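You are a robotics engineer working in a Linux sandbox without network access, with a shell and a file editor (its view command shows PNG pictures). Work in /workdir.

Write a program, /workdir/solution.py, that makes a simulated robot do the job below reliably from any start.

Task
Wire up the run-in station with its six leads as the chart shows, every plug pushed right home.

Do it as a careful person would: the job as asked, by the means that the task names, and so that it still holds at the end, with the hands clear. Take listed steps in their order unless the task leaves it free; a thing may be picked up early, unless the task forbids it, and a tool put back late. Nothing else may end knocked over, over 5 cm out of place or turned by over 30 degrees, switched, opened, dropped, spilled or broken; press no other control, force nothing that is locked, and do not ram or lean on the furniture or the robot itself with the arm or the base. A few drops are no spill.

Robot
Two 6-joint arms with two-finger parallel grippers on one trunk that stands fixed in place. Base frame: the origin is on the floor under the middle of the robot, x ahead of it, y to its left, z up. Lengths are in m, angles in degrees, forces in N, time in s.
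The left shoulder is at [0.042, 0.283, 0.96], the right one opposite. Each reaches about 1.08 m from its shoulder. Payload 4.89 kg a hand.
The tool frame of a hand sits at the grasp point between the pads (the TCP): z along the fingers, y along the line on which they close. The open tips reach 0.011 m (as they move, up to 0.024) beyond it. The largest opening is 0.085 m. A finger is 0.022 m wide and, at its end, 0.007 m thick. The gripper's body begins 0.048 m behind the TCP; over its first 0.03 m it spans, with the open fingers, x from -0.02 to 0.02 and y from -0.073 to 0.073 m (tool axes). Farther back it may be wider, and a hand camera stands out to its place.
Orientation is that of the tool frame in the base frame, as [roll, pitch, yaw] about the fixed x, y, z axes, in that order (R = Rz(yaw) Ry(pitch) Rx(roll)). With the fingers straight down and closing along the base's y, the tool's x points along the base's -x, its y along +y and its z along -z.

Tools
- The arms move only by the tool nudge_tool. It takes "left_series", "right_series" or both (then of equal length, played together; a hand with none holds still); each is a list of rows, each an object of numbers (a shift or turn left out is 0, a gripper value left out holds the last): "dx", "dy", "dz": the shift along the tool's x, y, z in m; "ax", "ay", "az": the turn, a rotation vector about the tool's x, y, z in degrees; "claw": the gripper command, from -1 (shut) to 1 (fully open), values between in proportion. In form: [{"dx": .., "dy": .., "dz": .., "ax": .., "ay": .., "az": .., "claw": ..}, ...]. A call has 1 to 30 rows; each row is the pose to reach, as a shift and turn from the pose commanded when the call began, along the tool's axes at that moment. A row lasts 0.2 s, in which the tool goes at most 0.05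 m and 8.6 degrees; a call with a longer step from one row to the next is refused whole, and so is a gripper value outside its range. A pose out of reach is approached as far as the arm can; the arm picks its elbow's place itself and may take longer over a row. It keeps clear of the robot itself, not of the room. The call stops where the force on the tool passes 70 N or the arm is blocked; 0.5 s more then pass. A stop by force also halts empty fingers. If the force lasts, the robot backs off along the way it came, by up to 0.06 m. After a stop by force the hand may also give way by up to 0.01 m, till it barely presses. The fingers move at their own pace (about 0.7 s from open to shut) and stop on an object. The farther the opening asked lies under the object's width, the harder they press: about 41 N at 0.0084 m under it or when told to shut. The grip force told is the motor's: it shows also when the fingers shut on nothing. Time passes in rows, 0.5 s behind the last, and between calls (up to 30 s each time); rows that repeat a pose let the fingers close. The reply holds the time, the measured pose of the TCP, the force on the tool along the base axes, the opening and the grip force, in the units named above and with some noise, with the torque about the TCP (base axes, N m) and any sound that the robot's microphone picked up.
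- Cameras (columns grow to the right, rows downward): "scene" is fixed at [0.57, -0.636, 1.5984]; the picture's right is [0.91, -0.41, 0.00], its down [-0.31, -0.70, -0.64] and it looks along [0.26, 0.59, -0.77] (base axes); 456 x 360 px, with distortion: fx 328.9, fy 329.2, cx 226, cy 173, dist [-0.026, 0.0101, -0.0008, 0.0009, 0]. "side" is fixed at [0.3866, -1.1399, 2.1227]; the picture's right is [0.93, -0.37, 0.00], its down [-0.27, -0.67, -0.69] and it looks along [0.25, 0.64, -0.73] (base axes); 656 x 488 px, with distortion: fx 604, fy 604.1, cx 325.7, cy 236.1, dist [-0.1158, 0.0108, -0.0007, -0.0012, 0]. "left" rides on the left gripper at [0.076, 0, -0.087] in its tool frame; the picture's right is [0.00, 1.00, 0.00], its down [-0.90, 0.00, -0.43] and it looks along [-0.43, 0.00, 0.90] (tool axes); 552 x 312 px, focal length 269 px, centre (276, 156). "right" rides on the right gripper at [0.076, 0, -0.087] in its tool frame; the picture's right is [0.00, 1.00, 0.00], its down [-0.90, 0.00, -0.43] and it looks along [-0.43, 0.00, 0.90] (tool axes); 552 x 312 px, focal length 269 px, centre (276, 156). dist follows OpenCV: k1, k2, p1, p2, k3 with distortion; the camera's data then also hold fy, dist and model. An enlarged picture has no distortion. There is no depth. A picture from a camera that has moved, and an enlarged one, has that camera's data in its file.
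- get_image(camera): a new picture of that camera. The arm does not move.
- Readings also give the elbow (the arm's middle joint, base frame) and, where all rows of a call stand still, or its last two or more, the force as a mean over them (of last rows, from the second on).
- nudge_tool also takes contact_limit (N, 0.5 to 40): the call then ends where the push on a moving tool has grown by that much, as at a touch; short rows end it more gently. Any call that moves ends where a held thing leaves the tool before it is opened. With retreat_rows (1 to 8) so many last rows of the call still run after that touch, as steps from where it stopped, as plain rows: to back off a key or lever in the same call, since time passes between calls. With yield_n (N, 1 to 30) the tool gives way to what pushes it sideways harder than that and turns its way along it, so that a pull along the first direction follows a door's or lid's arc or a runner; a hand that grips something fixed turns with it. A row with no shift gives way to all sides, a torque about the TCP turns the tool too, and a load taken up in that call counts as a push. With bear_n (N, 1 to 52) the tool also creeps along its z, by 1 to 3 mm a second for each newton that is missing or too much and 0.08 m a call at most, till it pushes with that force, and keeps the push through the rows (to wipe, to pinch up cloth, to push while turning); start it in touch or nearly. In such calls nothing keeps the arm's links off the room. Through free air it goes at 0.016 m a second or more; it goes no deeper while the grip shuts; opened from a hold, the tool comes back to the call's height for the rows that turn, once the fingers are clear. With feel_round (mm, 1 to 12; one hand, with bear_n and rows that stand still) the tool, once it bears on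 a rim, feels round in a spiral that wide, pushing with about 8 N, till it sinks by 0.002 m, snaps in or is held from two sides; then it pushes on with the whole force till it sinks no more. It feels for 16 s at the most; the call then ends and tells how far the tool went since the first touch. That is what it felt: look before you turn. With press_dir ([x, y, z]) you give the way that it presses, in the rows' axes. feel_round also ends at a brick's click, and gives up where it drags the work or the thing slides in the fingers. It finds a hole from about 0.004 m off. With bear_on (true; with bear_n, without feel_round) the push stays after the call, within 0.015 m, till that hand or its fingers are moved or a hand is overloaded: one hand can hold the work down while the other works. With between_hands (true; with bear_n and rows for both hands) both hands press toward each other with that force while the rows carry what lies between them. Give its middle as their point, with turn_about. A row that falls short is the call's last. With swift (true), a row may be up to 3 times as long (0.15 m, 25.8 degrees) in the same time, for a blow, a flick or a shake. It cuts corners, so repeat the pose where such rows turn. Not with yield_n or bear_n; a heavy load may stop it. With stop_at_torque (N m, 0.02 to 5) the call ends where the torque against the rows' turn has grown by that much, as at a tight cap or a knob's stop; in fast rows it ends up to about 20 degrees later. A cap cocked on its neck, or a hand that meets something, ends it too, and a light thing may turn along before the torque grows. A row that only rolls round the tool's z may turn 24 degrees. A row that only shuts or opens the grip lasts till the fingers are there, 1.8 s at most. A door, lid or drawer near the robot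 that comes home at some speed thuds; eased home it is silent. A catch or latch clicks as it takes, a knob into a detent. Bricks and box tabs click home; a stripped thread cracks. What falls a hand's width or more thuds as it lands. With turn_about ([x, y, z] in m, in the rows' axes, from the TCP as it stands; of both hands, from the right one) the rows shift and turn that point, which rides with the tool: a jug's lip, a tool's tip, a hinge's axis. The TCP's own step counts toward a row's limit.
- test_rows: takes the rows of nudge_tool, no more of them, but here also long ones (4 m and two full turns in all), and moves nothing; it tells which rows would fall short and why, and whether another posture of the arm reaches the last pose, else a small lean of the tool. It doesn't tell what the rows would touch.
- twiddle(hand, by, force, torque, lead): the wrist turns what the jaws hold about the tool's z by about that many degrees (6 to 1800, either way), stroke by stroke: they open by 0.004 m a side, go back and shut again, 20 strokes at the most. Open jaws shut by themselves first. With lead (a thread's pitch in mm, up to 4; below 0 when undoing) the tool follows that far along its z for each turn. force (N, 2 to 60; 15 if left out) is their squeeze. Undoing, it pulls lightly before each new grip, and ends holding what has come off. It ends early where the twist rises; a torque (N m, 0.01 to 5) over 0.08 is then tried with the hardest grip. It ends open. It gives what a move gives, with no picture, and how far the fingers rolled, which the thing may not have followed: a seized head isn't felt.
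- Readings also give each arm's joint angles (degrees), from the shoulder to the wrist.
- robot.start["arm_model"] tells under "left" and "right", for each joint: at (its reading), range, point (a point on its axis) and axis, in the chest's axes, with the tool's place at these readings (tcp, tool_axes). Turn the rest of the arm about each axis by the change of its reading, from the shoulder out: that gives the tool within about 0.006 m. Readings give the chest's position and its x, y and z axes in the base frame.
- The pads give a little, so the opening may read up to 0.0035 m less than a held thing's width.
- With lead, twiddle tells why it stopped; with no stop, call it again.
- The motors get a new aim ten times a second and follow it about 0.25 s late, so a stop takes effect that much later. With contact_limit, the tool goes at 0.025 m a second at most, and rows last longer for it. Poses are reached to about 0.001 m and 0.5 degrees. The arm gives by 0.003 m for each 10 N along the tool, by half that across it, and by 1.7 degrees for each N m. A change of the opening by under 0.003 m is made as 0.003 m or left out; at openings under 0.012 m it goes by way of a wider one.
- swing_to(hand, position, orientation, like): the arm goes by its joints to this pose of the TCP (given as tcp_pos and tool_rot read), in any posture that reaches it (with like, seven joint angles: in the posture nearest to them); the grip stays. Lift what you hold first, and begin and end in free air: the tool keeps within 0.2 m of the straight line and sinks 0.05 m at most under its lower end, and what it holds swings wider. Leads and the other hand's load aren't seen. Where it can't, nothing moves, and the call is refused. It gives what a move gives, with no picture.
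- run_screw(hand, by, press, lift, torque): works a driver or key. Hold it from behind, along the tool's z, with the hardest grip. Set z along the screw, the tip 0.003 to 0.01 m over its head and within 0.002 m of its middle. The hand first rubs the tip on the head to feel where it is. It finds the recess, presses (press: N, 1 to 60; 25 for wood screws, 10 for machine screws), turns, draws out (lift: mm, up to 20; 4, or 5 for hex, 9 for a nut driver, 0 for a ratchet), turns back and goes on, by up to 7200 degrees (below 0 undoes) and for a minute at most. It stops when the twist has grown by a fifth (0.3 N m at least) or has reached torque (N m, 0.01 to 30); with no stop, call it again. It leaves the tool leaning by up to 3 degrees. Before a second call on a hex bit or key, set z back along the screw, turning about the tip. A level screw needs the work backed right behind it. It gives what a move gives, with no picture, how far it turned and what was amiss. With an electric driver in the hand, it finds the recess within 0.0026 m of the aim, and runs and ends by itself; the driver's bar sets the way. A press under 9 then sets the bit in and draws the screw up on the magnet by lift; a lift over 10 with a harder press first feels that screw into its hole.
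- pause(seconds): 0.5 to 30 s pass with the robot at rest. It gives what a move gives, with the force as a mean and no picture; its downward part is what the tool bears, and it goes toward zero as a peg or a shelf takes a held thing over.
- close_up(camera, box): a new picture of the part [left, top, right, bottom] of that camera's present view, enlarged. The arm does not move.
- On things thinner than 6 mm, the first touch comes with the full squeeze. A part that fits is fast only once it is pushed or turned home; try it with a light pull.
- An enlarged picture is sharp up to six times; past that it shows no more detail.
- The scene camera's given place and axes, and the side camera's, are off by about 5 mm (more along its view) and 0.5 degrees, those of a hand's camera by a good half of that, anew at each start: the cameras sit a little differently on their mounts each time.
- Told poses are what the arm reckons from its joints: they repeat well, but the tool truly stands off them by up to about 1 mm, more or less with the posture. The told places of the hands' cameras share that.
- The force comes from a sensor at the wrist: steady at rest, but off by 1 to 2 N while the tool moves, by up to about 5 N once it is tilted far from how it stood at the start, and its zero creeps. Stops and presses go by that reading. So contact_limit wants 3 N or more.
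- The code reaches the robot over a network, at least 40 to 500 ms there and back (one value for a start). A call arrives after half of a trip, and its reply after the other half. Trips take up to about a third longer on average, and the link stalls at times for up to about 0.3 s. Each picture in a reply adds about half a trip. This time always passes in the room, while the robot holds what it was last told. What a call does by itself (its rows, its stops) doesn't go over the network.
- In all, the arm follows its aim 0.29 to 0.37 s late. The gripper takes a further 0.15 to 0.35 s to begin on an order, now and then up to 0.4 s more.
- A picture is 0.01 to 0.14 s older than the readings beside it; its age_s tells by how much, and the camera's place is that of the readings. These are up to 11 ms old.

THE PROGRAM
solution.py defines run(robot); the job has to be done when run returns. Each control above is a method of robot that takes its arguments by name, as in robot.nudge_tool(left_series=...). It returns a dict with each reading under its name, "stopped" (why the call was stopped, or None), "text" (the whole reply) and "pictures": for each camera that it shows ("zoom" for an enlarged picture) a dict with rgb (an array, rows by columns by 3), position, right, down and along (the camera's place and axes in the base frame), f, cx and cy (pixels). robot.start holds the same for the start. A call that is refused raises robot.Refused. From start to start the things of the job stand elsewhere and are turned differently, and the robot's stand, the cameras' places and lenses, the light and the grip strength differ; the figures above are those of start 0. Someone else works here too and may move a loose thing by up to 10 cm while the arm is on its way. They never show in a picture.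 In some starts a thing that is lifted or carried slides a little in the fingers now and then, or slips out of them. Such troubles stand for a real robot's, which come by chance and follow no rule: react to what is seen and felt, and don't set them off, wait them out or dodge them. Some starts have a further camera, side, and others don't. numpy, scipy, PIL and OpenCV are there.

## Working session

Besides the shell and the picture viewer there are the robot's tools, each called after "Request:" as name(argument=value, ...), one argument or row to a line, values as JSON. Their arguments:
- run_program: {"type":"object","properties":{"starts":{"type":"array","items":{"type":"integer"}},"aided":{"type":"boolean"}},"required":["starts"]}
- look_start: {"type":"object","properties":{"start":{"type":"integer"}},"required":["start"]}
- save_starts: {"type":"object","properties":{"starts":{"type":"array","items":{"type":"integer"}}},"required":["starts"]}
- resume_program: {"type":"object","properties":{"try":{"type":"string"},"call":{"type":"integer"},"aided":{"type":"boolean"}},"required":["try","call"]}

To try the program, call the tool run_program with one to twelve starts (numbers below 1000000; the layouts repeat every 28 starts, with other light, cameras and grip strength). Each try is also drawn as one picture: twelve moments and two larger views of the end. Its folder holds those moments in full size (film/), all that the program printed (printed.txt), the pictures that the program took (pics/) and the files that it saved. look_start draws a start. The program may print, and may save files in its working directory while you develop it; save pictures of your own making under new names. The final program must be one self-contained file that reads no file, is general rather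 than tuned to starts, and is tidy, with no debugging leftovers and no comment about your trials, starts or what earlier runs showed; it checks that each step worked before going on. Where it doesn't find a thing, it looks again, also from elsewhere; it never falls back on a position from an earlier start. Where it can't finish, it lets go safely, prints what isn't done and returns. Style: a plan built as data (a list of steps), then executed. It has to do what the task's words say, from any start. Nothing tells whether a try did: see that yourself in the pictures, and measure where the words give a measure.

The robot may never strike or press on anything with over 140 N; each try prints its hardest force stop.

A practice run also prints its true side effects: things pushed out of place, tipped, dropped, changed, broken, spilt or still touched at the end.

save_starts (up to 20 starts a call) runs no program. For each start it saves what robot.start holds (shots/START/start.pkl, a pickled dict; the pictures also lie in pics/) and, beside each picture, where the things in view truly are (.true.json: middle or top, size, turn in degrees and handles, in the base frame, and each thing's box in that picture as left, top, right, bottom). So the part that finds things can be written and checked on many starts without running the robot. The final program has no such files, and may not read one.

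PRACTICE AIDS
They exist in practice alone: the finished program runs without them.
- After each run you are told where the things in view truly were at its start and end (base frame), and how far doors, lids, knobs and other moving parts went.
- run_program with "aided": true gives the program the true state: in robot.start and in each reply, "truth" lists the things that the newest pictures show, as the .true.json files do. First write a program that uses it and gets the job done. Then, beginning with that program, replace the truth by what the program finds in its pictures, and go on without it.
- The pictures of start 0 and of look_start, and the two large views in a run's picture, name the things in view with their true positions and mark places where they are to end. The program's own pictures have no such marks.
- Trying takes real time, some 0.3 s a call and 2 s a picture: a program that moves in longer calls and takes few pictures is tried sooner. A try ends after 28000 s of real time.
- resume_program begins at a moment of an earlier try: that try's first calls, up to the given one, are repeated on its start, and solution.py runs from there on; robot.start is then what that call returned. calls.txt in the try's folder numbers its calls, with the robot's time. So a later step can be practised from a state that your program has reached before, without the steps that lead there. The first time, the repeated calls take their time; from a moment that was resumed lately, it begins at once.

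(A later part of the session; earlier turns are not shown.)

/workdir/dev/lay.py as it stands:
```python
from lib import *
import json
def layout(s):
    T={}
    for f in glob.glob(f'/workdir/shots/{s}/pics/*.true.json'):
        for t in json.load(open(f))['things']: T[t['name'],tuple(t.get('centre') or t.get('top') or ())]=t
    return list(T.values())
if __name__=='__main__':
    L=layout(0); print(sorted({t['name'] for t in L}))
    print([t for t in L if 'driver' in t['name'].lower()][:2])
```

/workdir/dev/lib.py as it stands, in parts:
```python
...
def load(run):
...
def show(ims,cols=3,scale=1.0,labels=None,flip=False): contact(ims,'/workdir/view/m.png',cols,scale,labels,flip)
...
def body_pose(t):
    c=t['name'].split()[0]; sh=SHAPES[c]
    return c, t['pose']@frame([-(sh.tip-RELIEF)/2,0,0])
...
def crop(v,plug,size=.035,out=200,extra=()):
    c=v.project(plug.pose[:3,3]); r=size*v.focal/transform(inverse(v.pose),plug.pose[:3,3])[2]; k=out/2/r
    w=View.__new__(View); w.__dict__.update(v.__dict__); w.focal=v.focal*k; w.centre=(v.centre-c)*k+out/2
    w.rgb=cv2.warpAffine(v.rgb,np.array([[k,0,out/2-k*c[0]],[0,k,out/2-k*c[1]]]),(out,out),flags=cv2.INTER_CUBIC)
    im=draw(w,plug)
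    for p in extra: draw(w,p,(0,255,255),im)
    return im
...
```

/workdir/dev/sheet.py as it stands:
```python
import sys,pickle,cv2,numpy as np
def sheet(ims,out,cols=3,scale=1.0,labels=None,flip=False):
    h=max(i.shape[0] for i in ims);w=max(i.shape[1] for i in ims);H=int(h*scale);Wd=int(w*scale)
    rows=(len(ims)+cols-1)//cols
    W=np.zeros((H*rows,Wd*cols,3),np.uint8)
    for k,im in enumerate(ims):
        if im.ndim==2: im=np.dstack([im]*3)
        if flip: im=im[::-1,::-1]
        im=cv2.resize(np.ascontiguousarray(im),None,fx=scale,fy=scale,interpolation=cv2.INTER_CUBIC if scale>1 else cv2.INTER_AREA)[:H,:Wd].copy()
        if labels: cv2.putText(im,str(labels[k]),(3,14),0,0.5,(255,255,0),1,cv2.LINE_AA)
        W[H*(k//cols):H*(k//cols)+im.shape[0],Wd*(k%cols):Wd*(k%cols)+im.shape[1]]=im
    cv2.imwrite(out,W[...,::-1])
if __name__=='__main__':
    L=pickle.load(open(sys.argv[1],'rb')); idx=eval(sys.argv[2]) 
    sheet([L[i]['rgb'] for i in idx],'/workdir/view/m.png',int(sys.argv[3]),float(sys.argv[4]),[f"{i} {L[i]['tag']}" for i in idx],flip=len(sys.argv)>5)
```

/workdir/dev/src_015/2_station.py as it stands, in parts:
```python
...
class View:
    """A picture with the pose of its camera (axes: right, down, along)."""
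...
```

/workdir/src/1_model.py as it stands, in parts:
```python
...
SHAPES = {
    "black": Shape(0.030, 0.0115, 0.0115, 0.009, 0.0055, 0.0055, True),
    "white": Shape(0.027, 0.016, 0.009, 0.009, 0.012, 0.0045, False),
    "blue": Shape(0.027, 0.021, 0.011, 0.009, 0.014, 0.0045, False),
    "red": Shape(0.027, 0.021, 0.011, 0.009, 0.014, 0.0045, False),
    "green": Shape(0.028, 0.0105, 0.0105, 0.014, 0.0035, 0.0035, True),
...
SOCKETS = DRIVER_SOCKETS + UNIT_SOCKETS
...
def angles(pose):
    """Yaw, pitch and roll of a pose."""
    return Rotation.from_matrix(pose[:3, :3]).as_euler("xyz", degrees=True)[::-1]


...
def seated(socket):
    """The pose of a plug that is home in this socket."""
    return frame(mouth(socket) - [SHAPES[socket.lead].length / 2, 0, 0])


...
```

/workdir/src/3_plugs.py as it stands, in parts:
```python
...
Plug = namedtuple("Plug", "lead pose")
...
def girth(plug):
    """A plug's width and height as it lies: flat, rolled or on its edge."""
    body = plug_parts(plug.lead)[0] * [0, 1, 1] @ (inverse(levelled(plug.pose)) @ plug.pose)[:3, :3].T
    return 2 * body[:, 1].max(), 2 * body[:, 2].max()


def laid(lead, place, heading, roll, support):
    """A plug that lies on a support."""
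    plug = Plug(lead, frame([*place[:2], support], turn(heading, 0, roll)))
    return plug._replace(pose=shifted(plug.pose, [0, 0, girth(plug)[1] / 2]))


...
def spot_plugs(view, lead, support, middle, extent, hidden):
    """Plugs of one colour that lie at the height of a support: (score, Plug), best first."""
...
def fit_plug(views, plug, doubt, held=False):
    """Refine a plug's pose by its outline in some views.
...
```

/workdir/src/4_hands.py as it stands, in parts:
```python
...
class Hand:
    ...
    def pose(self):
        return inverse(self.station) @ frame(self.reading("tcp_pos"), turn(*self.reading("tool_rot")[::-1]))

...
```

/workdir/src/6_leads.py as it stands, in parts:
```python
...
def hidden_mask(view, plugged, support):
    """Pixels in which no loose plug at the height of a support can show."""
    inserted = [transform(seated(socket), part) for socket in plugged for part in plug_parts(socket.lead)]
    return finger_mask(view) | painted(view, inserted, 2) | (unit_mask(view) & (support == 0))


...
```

Request:
resume_program(
  try="016_start64",
  call=3,
  aided=true,
)

```text
start 64: the program ran to its end; ended at 96 s after 51 calls; force stops 0; side effects: none; picture: runs/018_start64/film.png
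truly, at the start (base frame, m): black station lead middle [0.632, 0.057, 0.743]; black lead plug middle [0.65, 0.32, 0.746], turned -4.0 degrees; black lead plug middle [0.611, -0.205, 0.746], turned -176.0 degrees; white station lead middle [0.726, -0.091, 0.742]; white lead plug middle [0.702, 0.173, 0.744], turned 5.0 degrees; white lead plug middle [0.75, -0.356, 0.744], turned -175.0 degrees; blue station lead middle [0.797, -0.283, 0.743]; blue lead plug middle [0.81, -0.019, 0.747], turned -7.0 degrees; blue lead plug middle [0.814, -0.547, 0.745], turned -176.0 degrees; red station lead middle [0.787, 0.042, 0.743]; red lead plug middle [0.749, 0.305, 0.745], turned 5.0 degrees; red lead plug middle [0.813, -0.219, 0.747], turned 173.0 degrees; green station lead middle [0.826, -0.188, 0.743]; green lead plug middle [0.822, 0.08, 0.745], turned 1.0 degrees; green lead plug middle [0.828, -0.456, 0.745], turned -179.0 degrees; yellow station lead middle [0.63, -0.171, 0.744]
truly, at the end (base frame, m): black station lead middle [0.632, 0.057, 0.743]; black lead plug middle [0.65, 0.32, 0.746], turned -4.0 degrees; black lead plug middle [0.611, -0.205, 0.746], turned -176.0 degrees; white station lead middle [0.726, -0.091, 0.742]; white lead plug middle [0.702, 0.173, 0.744], turned 5.0 degrees; white lead plug middle [0.75, -0.356, 0.744], turned -175.0 degrees; blue station lead middle [0.784, -0.281, 0.743]; blue lead plug middle [0.811, -0.017, 0.747], turned -7.0 degrees; blue lead plug middle [0.802, -0.538, 0.745], turned -153.0 degrees; red station lead middle [0.787, 0.042, 0.743]; red lead plug middle [0.749, 0.305, 0.745], turned 5.0 degrees; red lead plug middle [0.813, -0.22, 0.745], turned 173.0 degrees; green station lead middle [0.817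, -0.193, 0.744]; green lead plug middle [0.809, 0.072, 0.746], turned -167.0 degrees; green lead plug middle [0.78, -0.457, 0.746], turned -8.0 degrees; yellow station lead middle [0.63, -0.171, 0.744]
   true green [-15.2 180.2   4.3  91. ]
drag [-0.   0.2  0. ] x -16.9 touch 9.4 None [ 0.6  0.2 -1.7] [-66.6 179.9  32.2]
   true green [-16.2 180.2   5.3  93. ]
   true green [  -7.9 -355.8    5.3  -88. ]
drag [-0.  -0.4  0. ] x -16.9 touch 9.1 None [ 0.6  0.4 -0.6] [ -66.5 -356.3   32.1]
   true green [  -7.9 -355.8    5.3  -88. ]
drag [-0.  -0.3  0. ] x -16.8 touch 3.0 None [ 2.1 -0.9  1.2] [ -65.9 -320.3   27.4]
   true green [ -56.9 -356.8    5.3   82. ]
drag [-0.1 -0.3  0. ] x -16.8 touch 0.7 None [1.1 2.1 1.9] [ -17.1 -380.6   25.5]
   true green [ -56.9 -356.8    5.3   82. ]
drag [-0.1 -0.4  0. ] x -16.9 touch 0.7 None [-0.3  3.9  5.3] [ -16.9 -415.7   25.8]
   true green [ -56.9 -356.8    5.3   82. ]
```

```bash
cd /workdir/dev && python lib.py 018 "range(0,10)" 4 0.8; grep -n "drag" ../runs/018_start64/moves.txt | cut -c1-170 | sed -n 5,12p
```

```text
7:8 20.2 l drag<run [-66.6 179.9  32.2] [ 0.  -9.8 -0.3] F [0.9 0.1 0.3] g 0.0 27.0
8:10 22.2 l drag<run [-87.3 180.2 111.3] [ 0.  -9.9 -0.4] F [ 0.2 -0.4  0.3] g 0.0 27.7
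12:16 32.2 r travel<drag [ -56.1 -356.4  107.8] [  0.2 -10.3  -0. ] F [0.7 0.3 0.5] g 0.0 29.8
13:17 36.5 r drag<run [ -18.2 -355.7   47.1] [ 0.2 -9.9  0.1] F [-0.3  0.6  0.1] g 0.0 29.9
14:18 37.6 r touch_down<drag [ -15.8 -356.2   40.9] [-0.3 -9.8  0.1] F [0.1 0.1 1. ] g 0.0 29.6
15:19 39.5 r touch_down<drag [ -16.9 -355.8   34.2] [ -0.2 -10.    0.1] F [-0.1  0.5  1.1] g 0.0 30.3 stopped in row 7 (right hand): the force on the tool changed by as m
16:20 42.8 r drag<run [ -66.5 -356.3   32.1] [ -0.2 -10.    0.1] F [0.5 0.9 0.5] g 0.0 29.8
17:22 44.8 r drag<run [ -87.1 -355.9  111.7] [ -0.2 -10.    0.1] F [-0.2  0.1 -0.2] g 0.0 29.6
```

View /workdir/view/m.png

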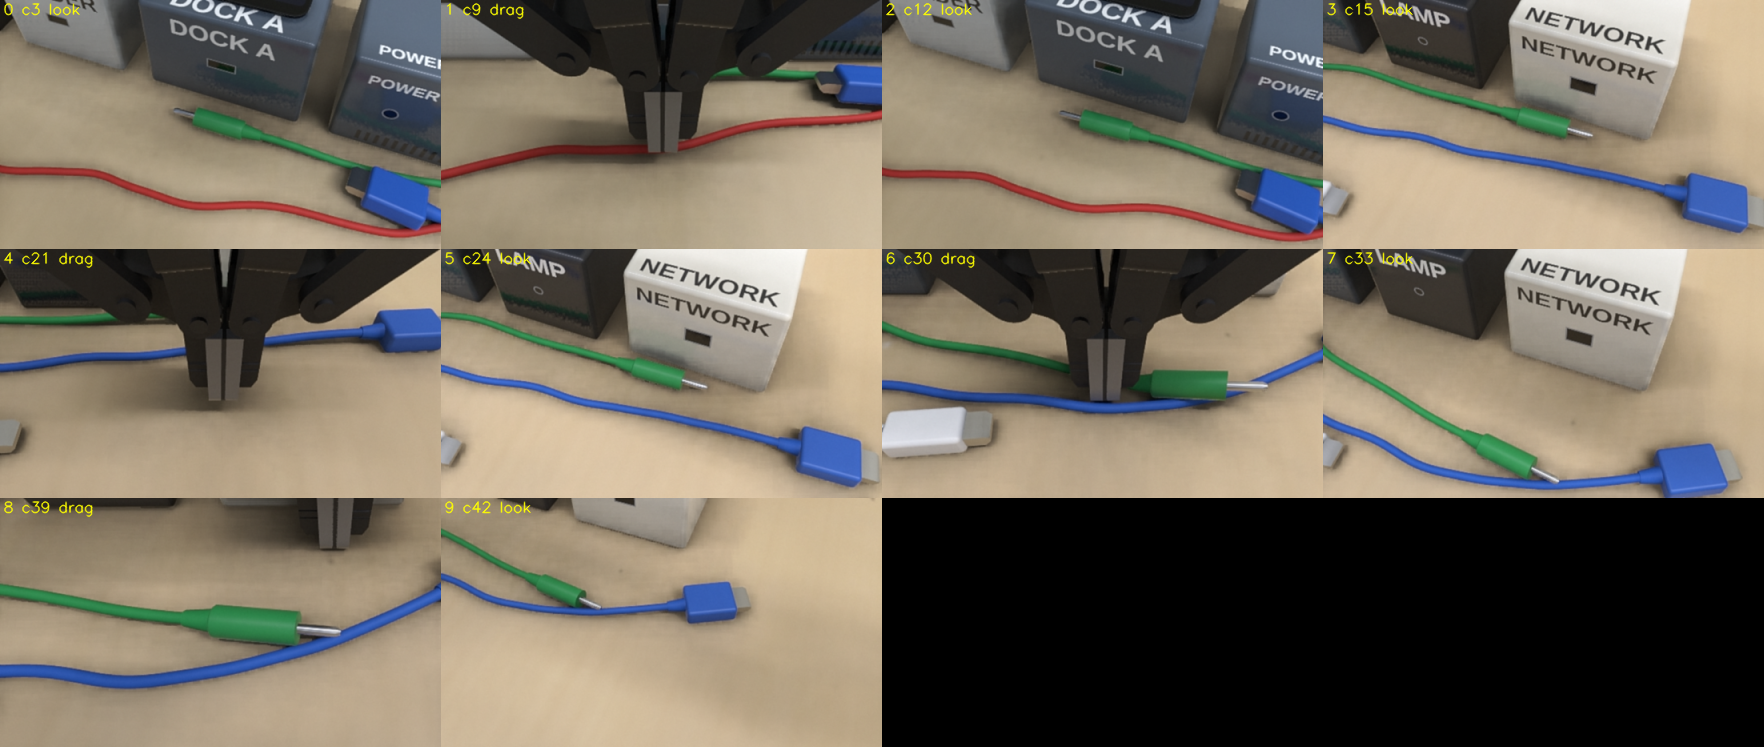

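```bash
cd /workdir/dev && cat > t12.py <<'E'
from lib import *
R=[]
for run in sys.argv[1:]:
    V=load(run); N=[l.split() for l in open(sorted(glob.glob(f'/workdir/runs/{run}*'))[-1]+'/notes.txt') if 'examined' in l]
    seen=set()
    for n in N:
        k=int(n[1][1:]); lead=n[3]; views=V[k-2:k]
        if SHAPES[lead].round: continue
        P=[s for s in SOCKETS if s.name in views[1].plugged]
        F=spot_plugs(views[1],lead,0,views[1].point,(.12,.12),hidden_mask(views[1],P,0))
        if not F: continue
        sc,p=F[0]; key=(lead,*np.round(p.pose[:2,3]/.006))
        if key in seen: continue
        seen.add(key)
        st=laid(lead,p.pose[:3,3],angles(p.pose)[0],0,0)
        q0,m0=fit_plug(views,st,(.004,.004,.003,.1,5,10)); q1,m1=fit_plug(views,st,(.004,.004,.003,8,5,10))
        T=[t for t in views[1].truth if np.linalg.norm(t['pose'][:2,3]-q0.pose[:2,3])<.015 and lead in t['name']]
        if not T: continue
        t=T[0]; h=(t['foot_top_z'][1]-t['foot_top_z'][0])*1e3; b=body_pose(t)[1]
        R.append((run[-2:],k,lead,int(m0*100),int(m1*100),round(angles(q1.pose)[2]),round(q0.pose[2,3]*1e3-SHAPES[lead].height*500,1),round(q1.pose[2,3]*1e3-girth(q1)[1]*500,1),'true z',round(t['centre'][2]*1e3-740-SHAPES[lead].height*500,1),'h',round(h-SHAPES[lead].height*1e3)))
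    for v in V: v.maps=None
for r in sorted(R,key=lambda r:(r[-1],r[-3])): print(*r,end=' | ')
E
python t12.py 016_start57 016_start58 016_start59 016_start60 016_start61 016_start63 | sed 's/true z//g'
```

```text
57 20 white 17 17 -2 0.7 0.4  -0.5 h 0 | 57 23 white 15 15 -2 0.6 0.3  -0.5 h 0 | 57 28 red 15 13 5 1.7 0.7  -0.5 h 0 | 57 142 blue 18 16 -7 1.0 -0.1  -0.5 h 0 | 57 147 red 19 17 -6 0.9 -0.2  -0.5 h 0 | 57 157 white 17 16 8 2.2 1.7  -0.5 h 0 | 57 179 blue 20 18 6 1.9 0.7  -0.5 h 0 | 57 183 blue 20 17 10 2.2 0.4  -0.5 h 0 | 58 18 red 14 13 -5 1.3 0.1  -0.5 h 0 | 58 21 red 16 14 -6 1.6 0.4  -0.5 h 0 | 58 28 blue 18 15 9 2.6 0.9  -0.5 h 0 | 58 73 blue 19 15 -10 1.7 -0.1  -0.5 h 0 | 58 76 blue 16 13 -6 2.0 0.8  -0.5 h 0 | 58 80 blue 19 16 -8 1.8 0.2  -0.5 h 0 | 58 125 white 12 12 -2 1.9 1.7  -0.5 h 0 | 58 129 white 11 11 0 1.5 1.4  -0.5 h 0 | 58 139 red 15 14 5 1.6 0.7  -0.5 h 0 | 58 158 red 15 14 -3 0.7 0.1  -0.5 h 0 | 58 172 blue 18 16 8 2.1 0.7  -0.5 h 0 | 58 175 blue 20 18 8 1.8 0.3  -0.5 h 0 | 58 186 white 12 12 3 1.7 1.4  -0.5 h 0 | 59 25 red 16 14 -5 1.5 0.3  -0.5 h 0 | 59 29 red 16 15 -5 1.3 0.3  -0.5 h 0 | 59 34 red 13 12 3 1.8 1.2  -0.5 h 0 | 59 38 red 13 12 4 1.6 0.9  -0.5 h 0 | 59 89 white 15 15 -1 1.2 1.1  -0.5 h 0 | 59 94 blue 17 14 9 2.1 0.3  -0.5 h 0 | 59 138 red 15 14 -4 1.3 0.5  -0.5 h 0 | 60 23 white 13 13 2 1.4 1.1  -0.5 h 0 | 60 31 red 15 13 -6 2.3 1.1  -0.5 h 0 | 60 40 red 17 16 -5 1.2 0.2  -0.5 h 0 | 60 43 red 15 14 -5 2.0 1.1  -0.5 h 0 | 60 61 blue 17 14 -9 2.7 1.2  -0.5 h 0 | 60 141 red 18 17 5 1.2 0.2  -0.5 h 0 | 60 146 blue 18 16 8 1.2 0.0  -0.5 h 0 | 60 169 red 12 12 -1 2.0 1.7  -0.5 h 0 | 60 174 white 11 11 -1 1.4 1.2  -0.5 h 0 | 60 184 white 14 14 1 1.6 1.4  -0.5 h 0 | 61 23 blue 18 14 9 0.9 -1.0  -0.5 h 0 | 61 27 blue 19 15 10 0.8 -1.0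  -0.5 h 0 | 61 44 blue 17 15 -6 1.0 -0.3  -0.5 h 0 | 61 97 blue 25 27 4 0.8 0.2  -0.5 h 0 | 61 119 white 11 11 2 1.4 1.1  -0.5 h 0 | 61 138 red 16 15 4 0.8 0.0  -0.5 h 0 | 61 151 blue 25 25 6 -0.4 -1.2  -0.5 h 0 | 61 162 white 11 11 -2 0.5 0.3  -0.5 h 0 | 61 167 blue 20 16 10 1.4 -0.5  -0.5 h 0 | 61 186 blue 18 18 -2 2.4 2.0  -0.5 h 0 | 63 20 blue 17 14 -7 1.2 0.0  -0.5 h 0 | 63 23 blue 17 15 -8 1.5 0.3  -0.5 h 0 | 63 41 blue 13 12 -5 1.1 0.3  -0.5 h 0 | 63 43 white 11 11 3 0.1 -0.3  -0.5 h 0 | 63 137 red 14 13 -4 0.5 -0.3  -0.5 h 0 | 63 147 red 13 13 0 0.7 0.6  -0.5 h 0 | 63 155 red 14 12 4 0.4 -0.5  -0.5 h 0 | 63 164 blue 14 13 5 0.6 -0.5  -0.5 h 0 | 63 185 white 11 11 1 0.9 0.8  -0.5 h 0 | 59 57 white 11 11 0 1.0 1.0  0.5 h 0 | 63 63 white 12 12 0 -0.1 -0.2  0.5 h 0 | 63 159 red 14 13 5 1.1 -0.1  0.5 h 0 | 59 50 blue 25 24 -7 2.5 1.5  0.5 h 1 | 60 137 red 19 17 5 1.2 0.2  0.5 h 1 | 61 115 white 13 13 1 1.1 0.8  0.5 h 1 | 61 141 red 15 14 4 0.8 0.1  0.5 h 1 | 63 151 red 12 12 1 0.7 0.5  0.5 h 1 | 59 126 blue 16 15 -4 2.2 1.4  0.5 h 2 | 63 67 white 10 10 1 1.3 1.1  0.5 h 2 | 63 128 blue 16 17 -2 2.2 1.6  0.5 h 2 | 61 110 red 16 14 -7 0.5 -0.7  0.5 h 3 | 63 71 white 11 11 1 0.4 0.2  0.5 h 3 | 59 122 blue 13 13 0 2.3 2.3  1.5 h 4 | 57 25 red 21 14 11 3.4 1.0  2.5 h 4 | 63 133 red 23 15 -11 3.2 1.1  2.5 h 4 | 60 187 white 12 12 1 2.9 2.7  1.5 h 5 | 61 106 red 18 16 -9 1.4 0.0  1.5 h 5 | 60 162 red 19 14 17 3.8 1.4  2.5 h 5 | 61 42 red 15 14 6 6.3 5.2  6.5 h 5 | 61 29 red 13 13 2 3.0 2.5  1.5 h 6 | 61 38 red 13 13 2 2.7 2.3  1.5 h 6 | 57 112 red 16 16 -4 3.2 2.6  2.5 h 6 | 63 124 blue 15 15 1 3.0 2.9  2.5 h 6 | 60 20 white 16 14 8 3.3 2.5  2.5 h 7 | 60 165 red 18 10 20 4.6 1.6  3.5 h 7 | 60 193 white 18 18 1 3.8 3.5  3.5 h 7 | 
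```

```bash
cd /workdir/dev && grep -H -B3 -A6 "standing out LAMP" ../runs/016*/notes.txt | cut -c9-150 | grep -v survey | head -50; cat > t13.py <<'E'
from lib import *
ims=[];lab=[]
for d in sorted(glob.glob('/workdir/runs/%s*'%sys.argv[1])):
    N=[l for l in open(d+'/notes.txt') if 'standing out' in l]
    if not N: continue
    V=load(d)
    for l in N:
        w=l.split(); name=l.split('standing out ')[1].split(' [')[0]; s=next(s for s in SOCKETS if s.name==name); v=V[int(w[1][1:])-1]
        p,m=fit_plug([v],Plug(s.lead,seated(s)),(0.006,0.0007,0.0002,0.1,0.5,1))
        ims.append(crop(v,p,.03,210)); lab.append(f'{d[-2:]} {v.index} {(p.pose[0,3]-seated(s)[0,3])*1e3:.1f} {m:.2f}')
show(ims,9,1,lab,True)
E
python t13.py 016
```

```text
016_start59/notes.txt-630 v146 STEP check NETWORK 1412.4
016_start59/notes.txt-633 v147 standing out NETWORK [-0.1  0.3  0. ] 0.1
016_start59/notes.txt-633 v147 STEP check LAMP 1418.4
016_start59/notes.txt:635 v148 standing out LAMP [5.  0.2 0. ] 0.24
016_start59/notes.txt-635 v148 STEP check DOCK B 1421.4
016_start59/notes.txt-637 v149 standing out DOCK B [ 1.7 -0.3  0. ] 0.29
016_start59/notes.txt-637 v149 STEP check DRIVER NET 1423.5
016_start59/notes.txt-639 v150 standing out DRIVER NET [0.1 0.3 0. ] 0.11
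016_start59/notes.txt-639 v150 STEP check DRIVER LAMP 1425.2
016_start59/notes.txt-641 v151 standing out DRIVER LAMP [1.3 0.4 0. ] 0.09

016_start63/notes.txt-664 v172 pressed 46 -3.8 [-34.2  -3.2   7.8] 0
016_start63/notes.txt-668 v172 seated [ 3.3 -0.4 23.5] [6.2 0.3 2.1]
016_start63/notes.txt-672 v172 STEP check LAMP 1440.8
016_start63/notes.txt:674 v173 standing out LAMP [-3.5 -0.   0. ] 0.08
016_start63/notes.txt-678 v173 from behind LAMP 7.1
016_start63/notes.txt-679 v173 pressed 26 8.9 [-1.7 -0.2 -0.4] 0
016_start63/notes.txt-680 v173 pressed 38 5.1 [-5.3 -1.   1.1] 0
016_start63/notes.txt-681 v173 pressed 46 4.4 [-5.2 -0.8  2.9] 0
016_start63/notes.txt:689 v174 standing out LAMP [-3.3  0.   0. ] 0.08
016_start63/notes.txt-693 v174 from behind LAMP 7.1
016_start63/notes.txt-694 v174 pressed 26 7.9 [-2.8 -0.9 -0.1] 0
016_start63/notes.txt-695 v174 pressed 38 3.1 [-0.8  0.3  7.1] 1
016_start63/notes.txt-696 v174 pressed 18 3.1 [-2.4 -0.7  3.2] 1
016_start63/notes.txt:703 v175 standing out LAMP [3.8 0.  0. ] 0.26

016_start63/notes.txt-827 v200 STEP check NETWORK 1776.2
016_start63/notes.txt-830 v201 standing out NETWORK [ 0.3 -0.2  0. ] 0.1
016_start63/notes.txt-830 v201 STEP check LAMP 1783.6
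016_start63/notes.txt:832 v202 standing out LAMP [3.6 0.3 0. ] 0.25
016_start63/notes.txt-832 v202 STEP check DOCK B 1786.6
016_start63/notes.txt-834 v203 standing out DOCK B [ 2.1 -0.3  0. ] 0.3
016_start63/notes.txt-834 v203 STEP check DRIVER NET 1788.6
016_start63/notes.txt-836 v204 standing out DRIVER NET [ 0.4 -0.3  0. ] 0.11
016_start63/notes.txt-836 v204 STEP check DRIVER LAMP 1790.4
016_start63/notes.txt-838 v205 standing out DRIVER LAMP [1.2 0.2 0. ] 0.09
```

View /workdir/view/m.png

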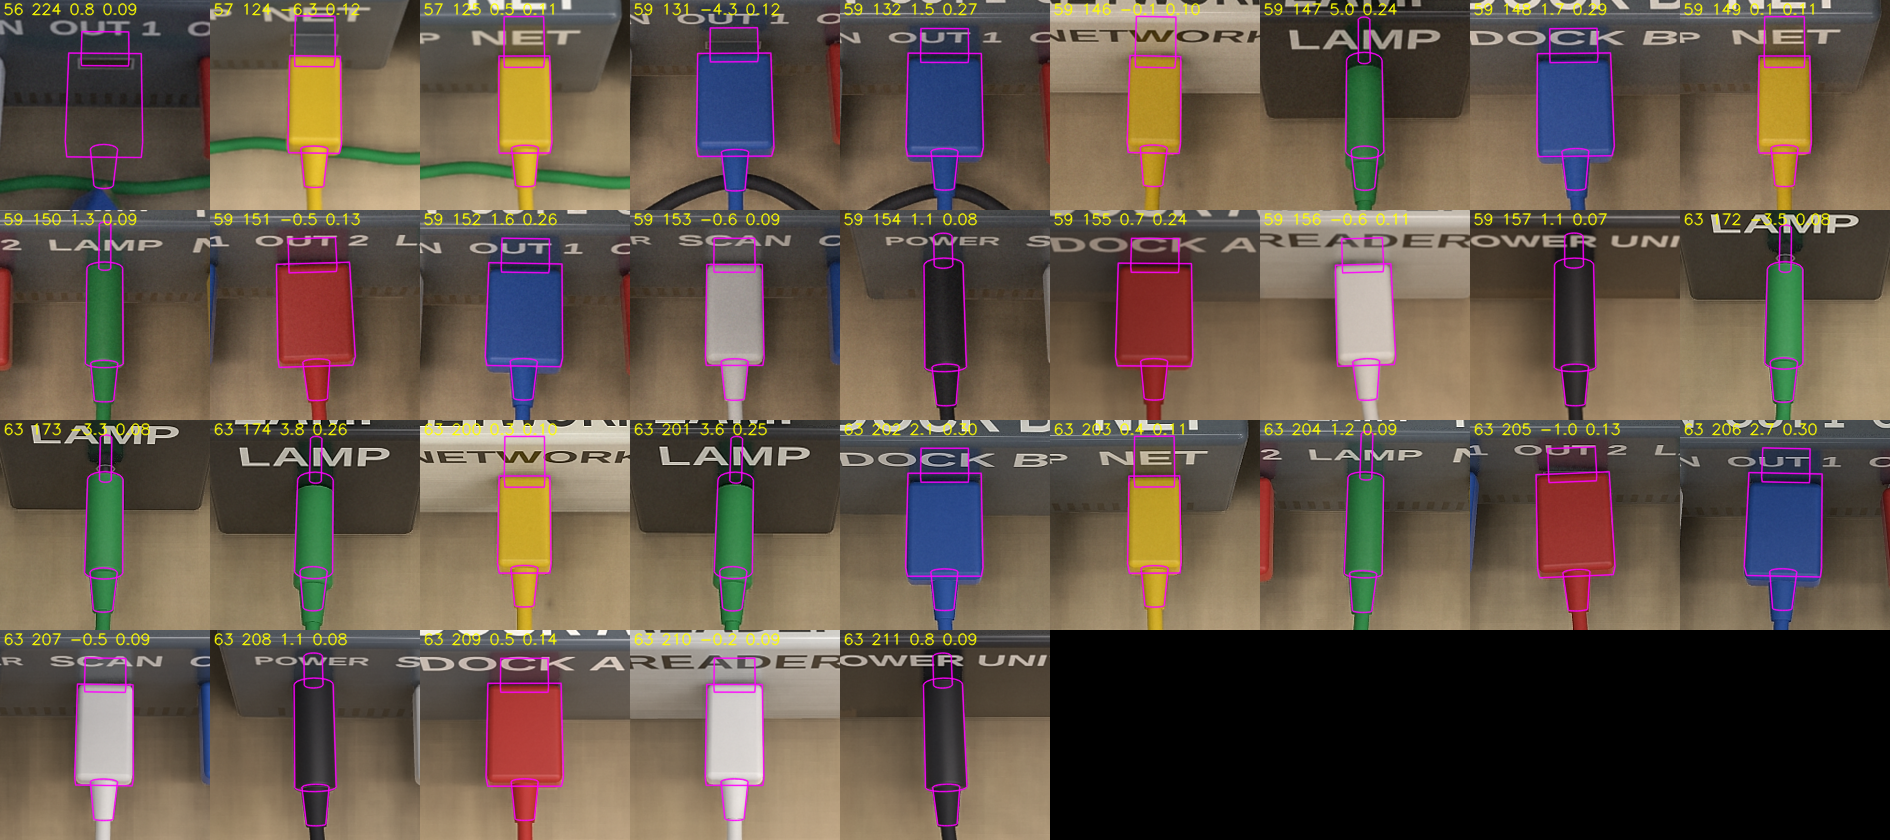

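```bash
cd /workdir/dev && cat > lay3.py <<'E'
from lay import *
ims=[];lab=[]
for s in [0,1,2,4,6,8,10,11,14,17,18,22,23,25,26,27]:
    st=pickle.load(open(f'/workdir/shots/{s}/start.pkl','rb'))
    v=View(st['pictures'].get('side') or st['pictures']['scene'])
    ims.append(cv2.resize(v.rgb,(456,340),interpolation=cv2.INTER_AREA)); lab.append(f'{s}')
show(ims,4,1,lab)
E
python lay3.py
```

```text
(no output)
```

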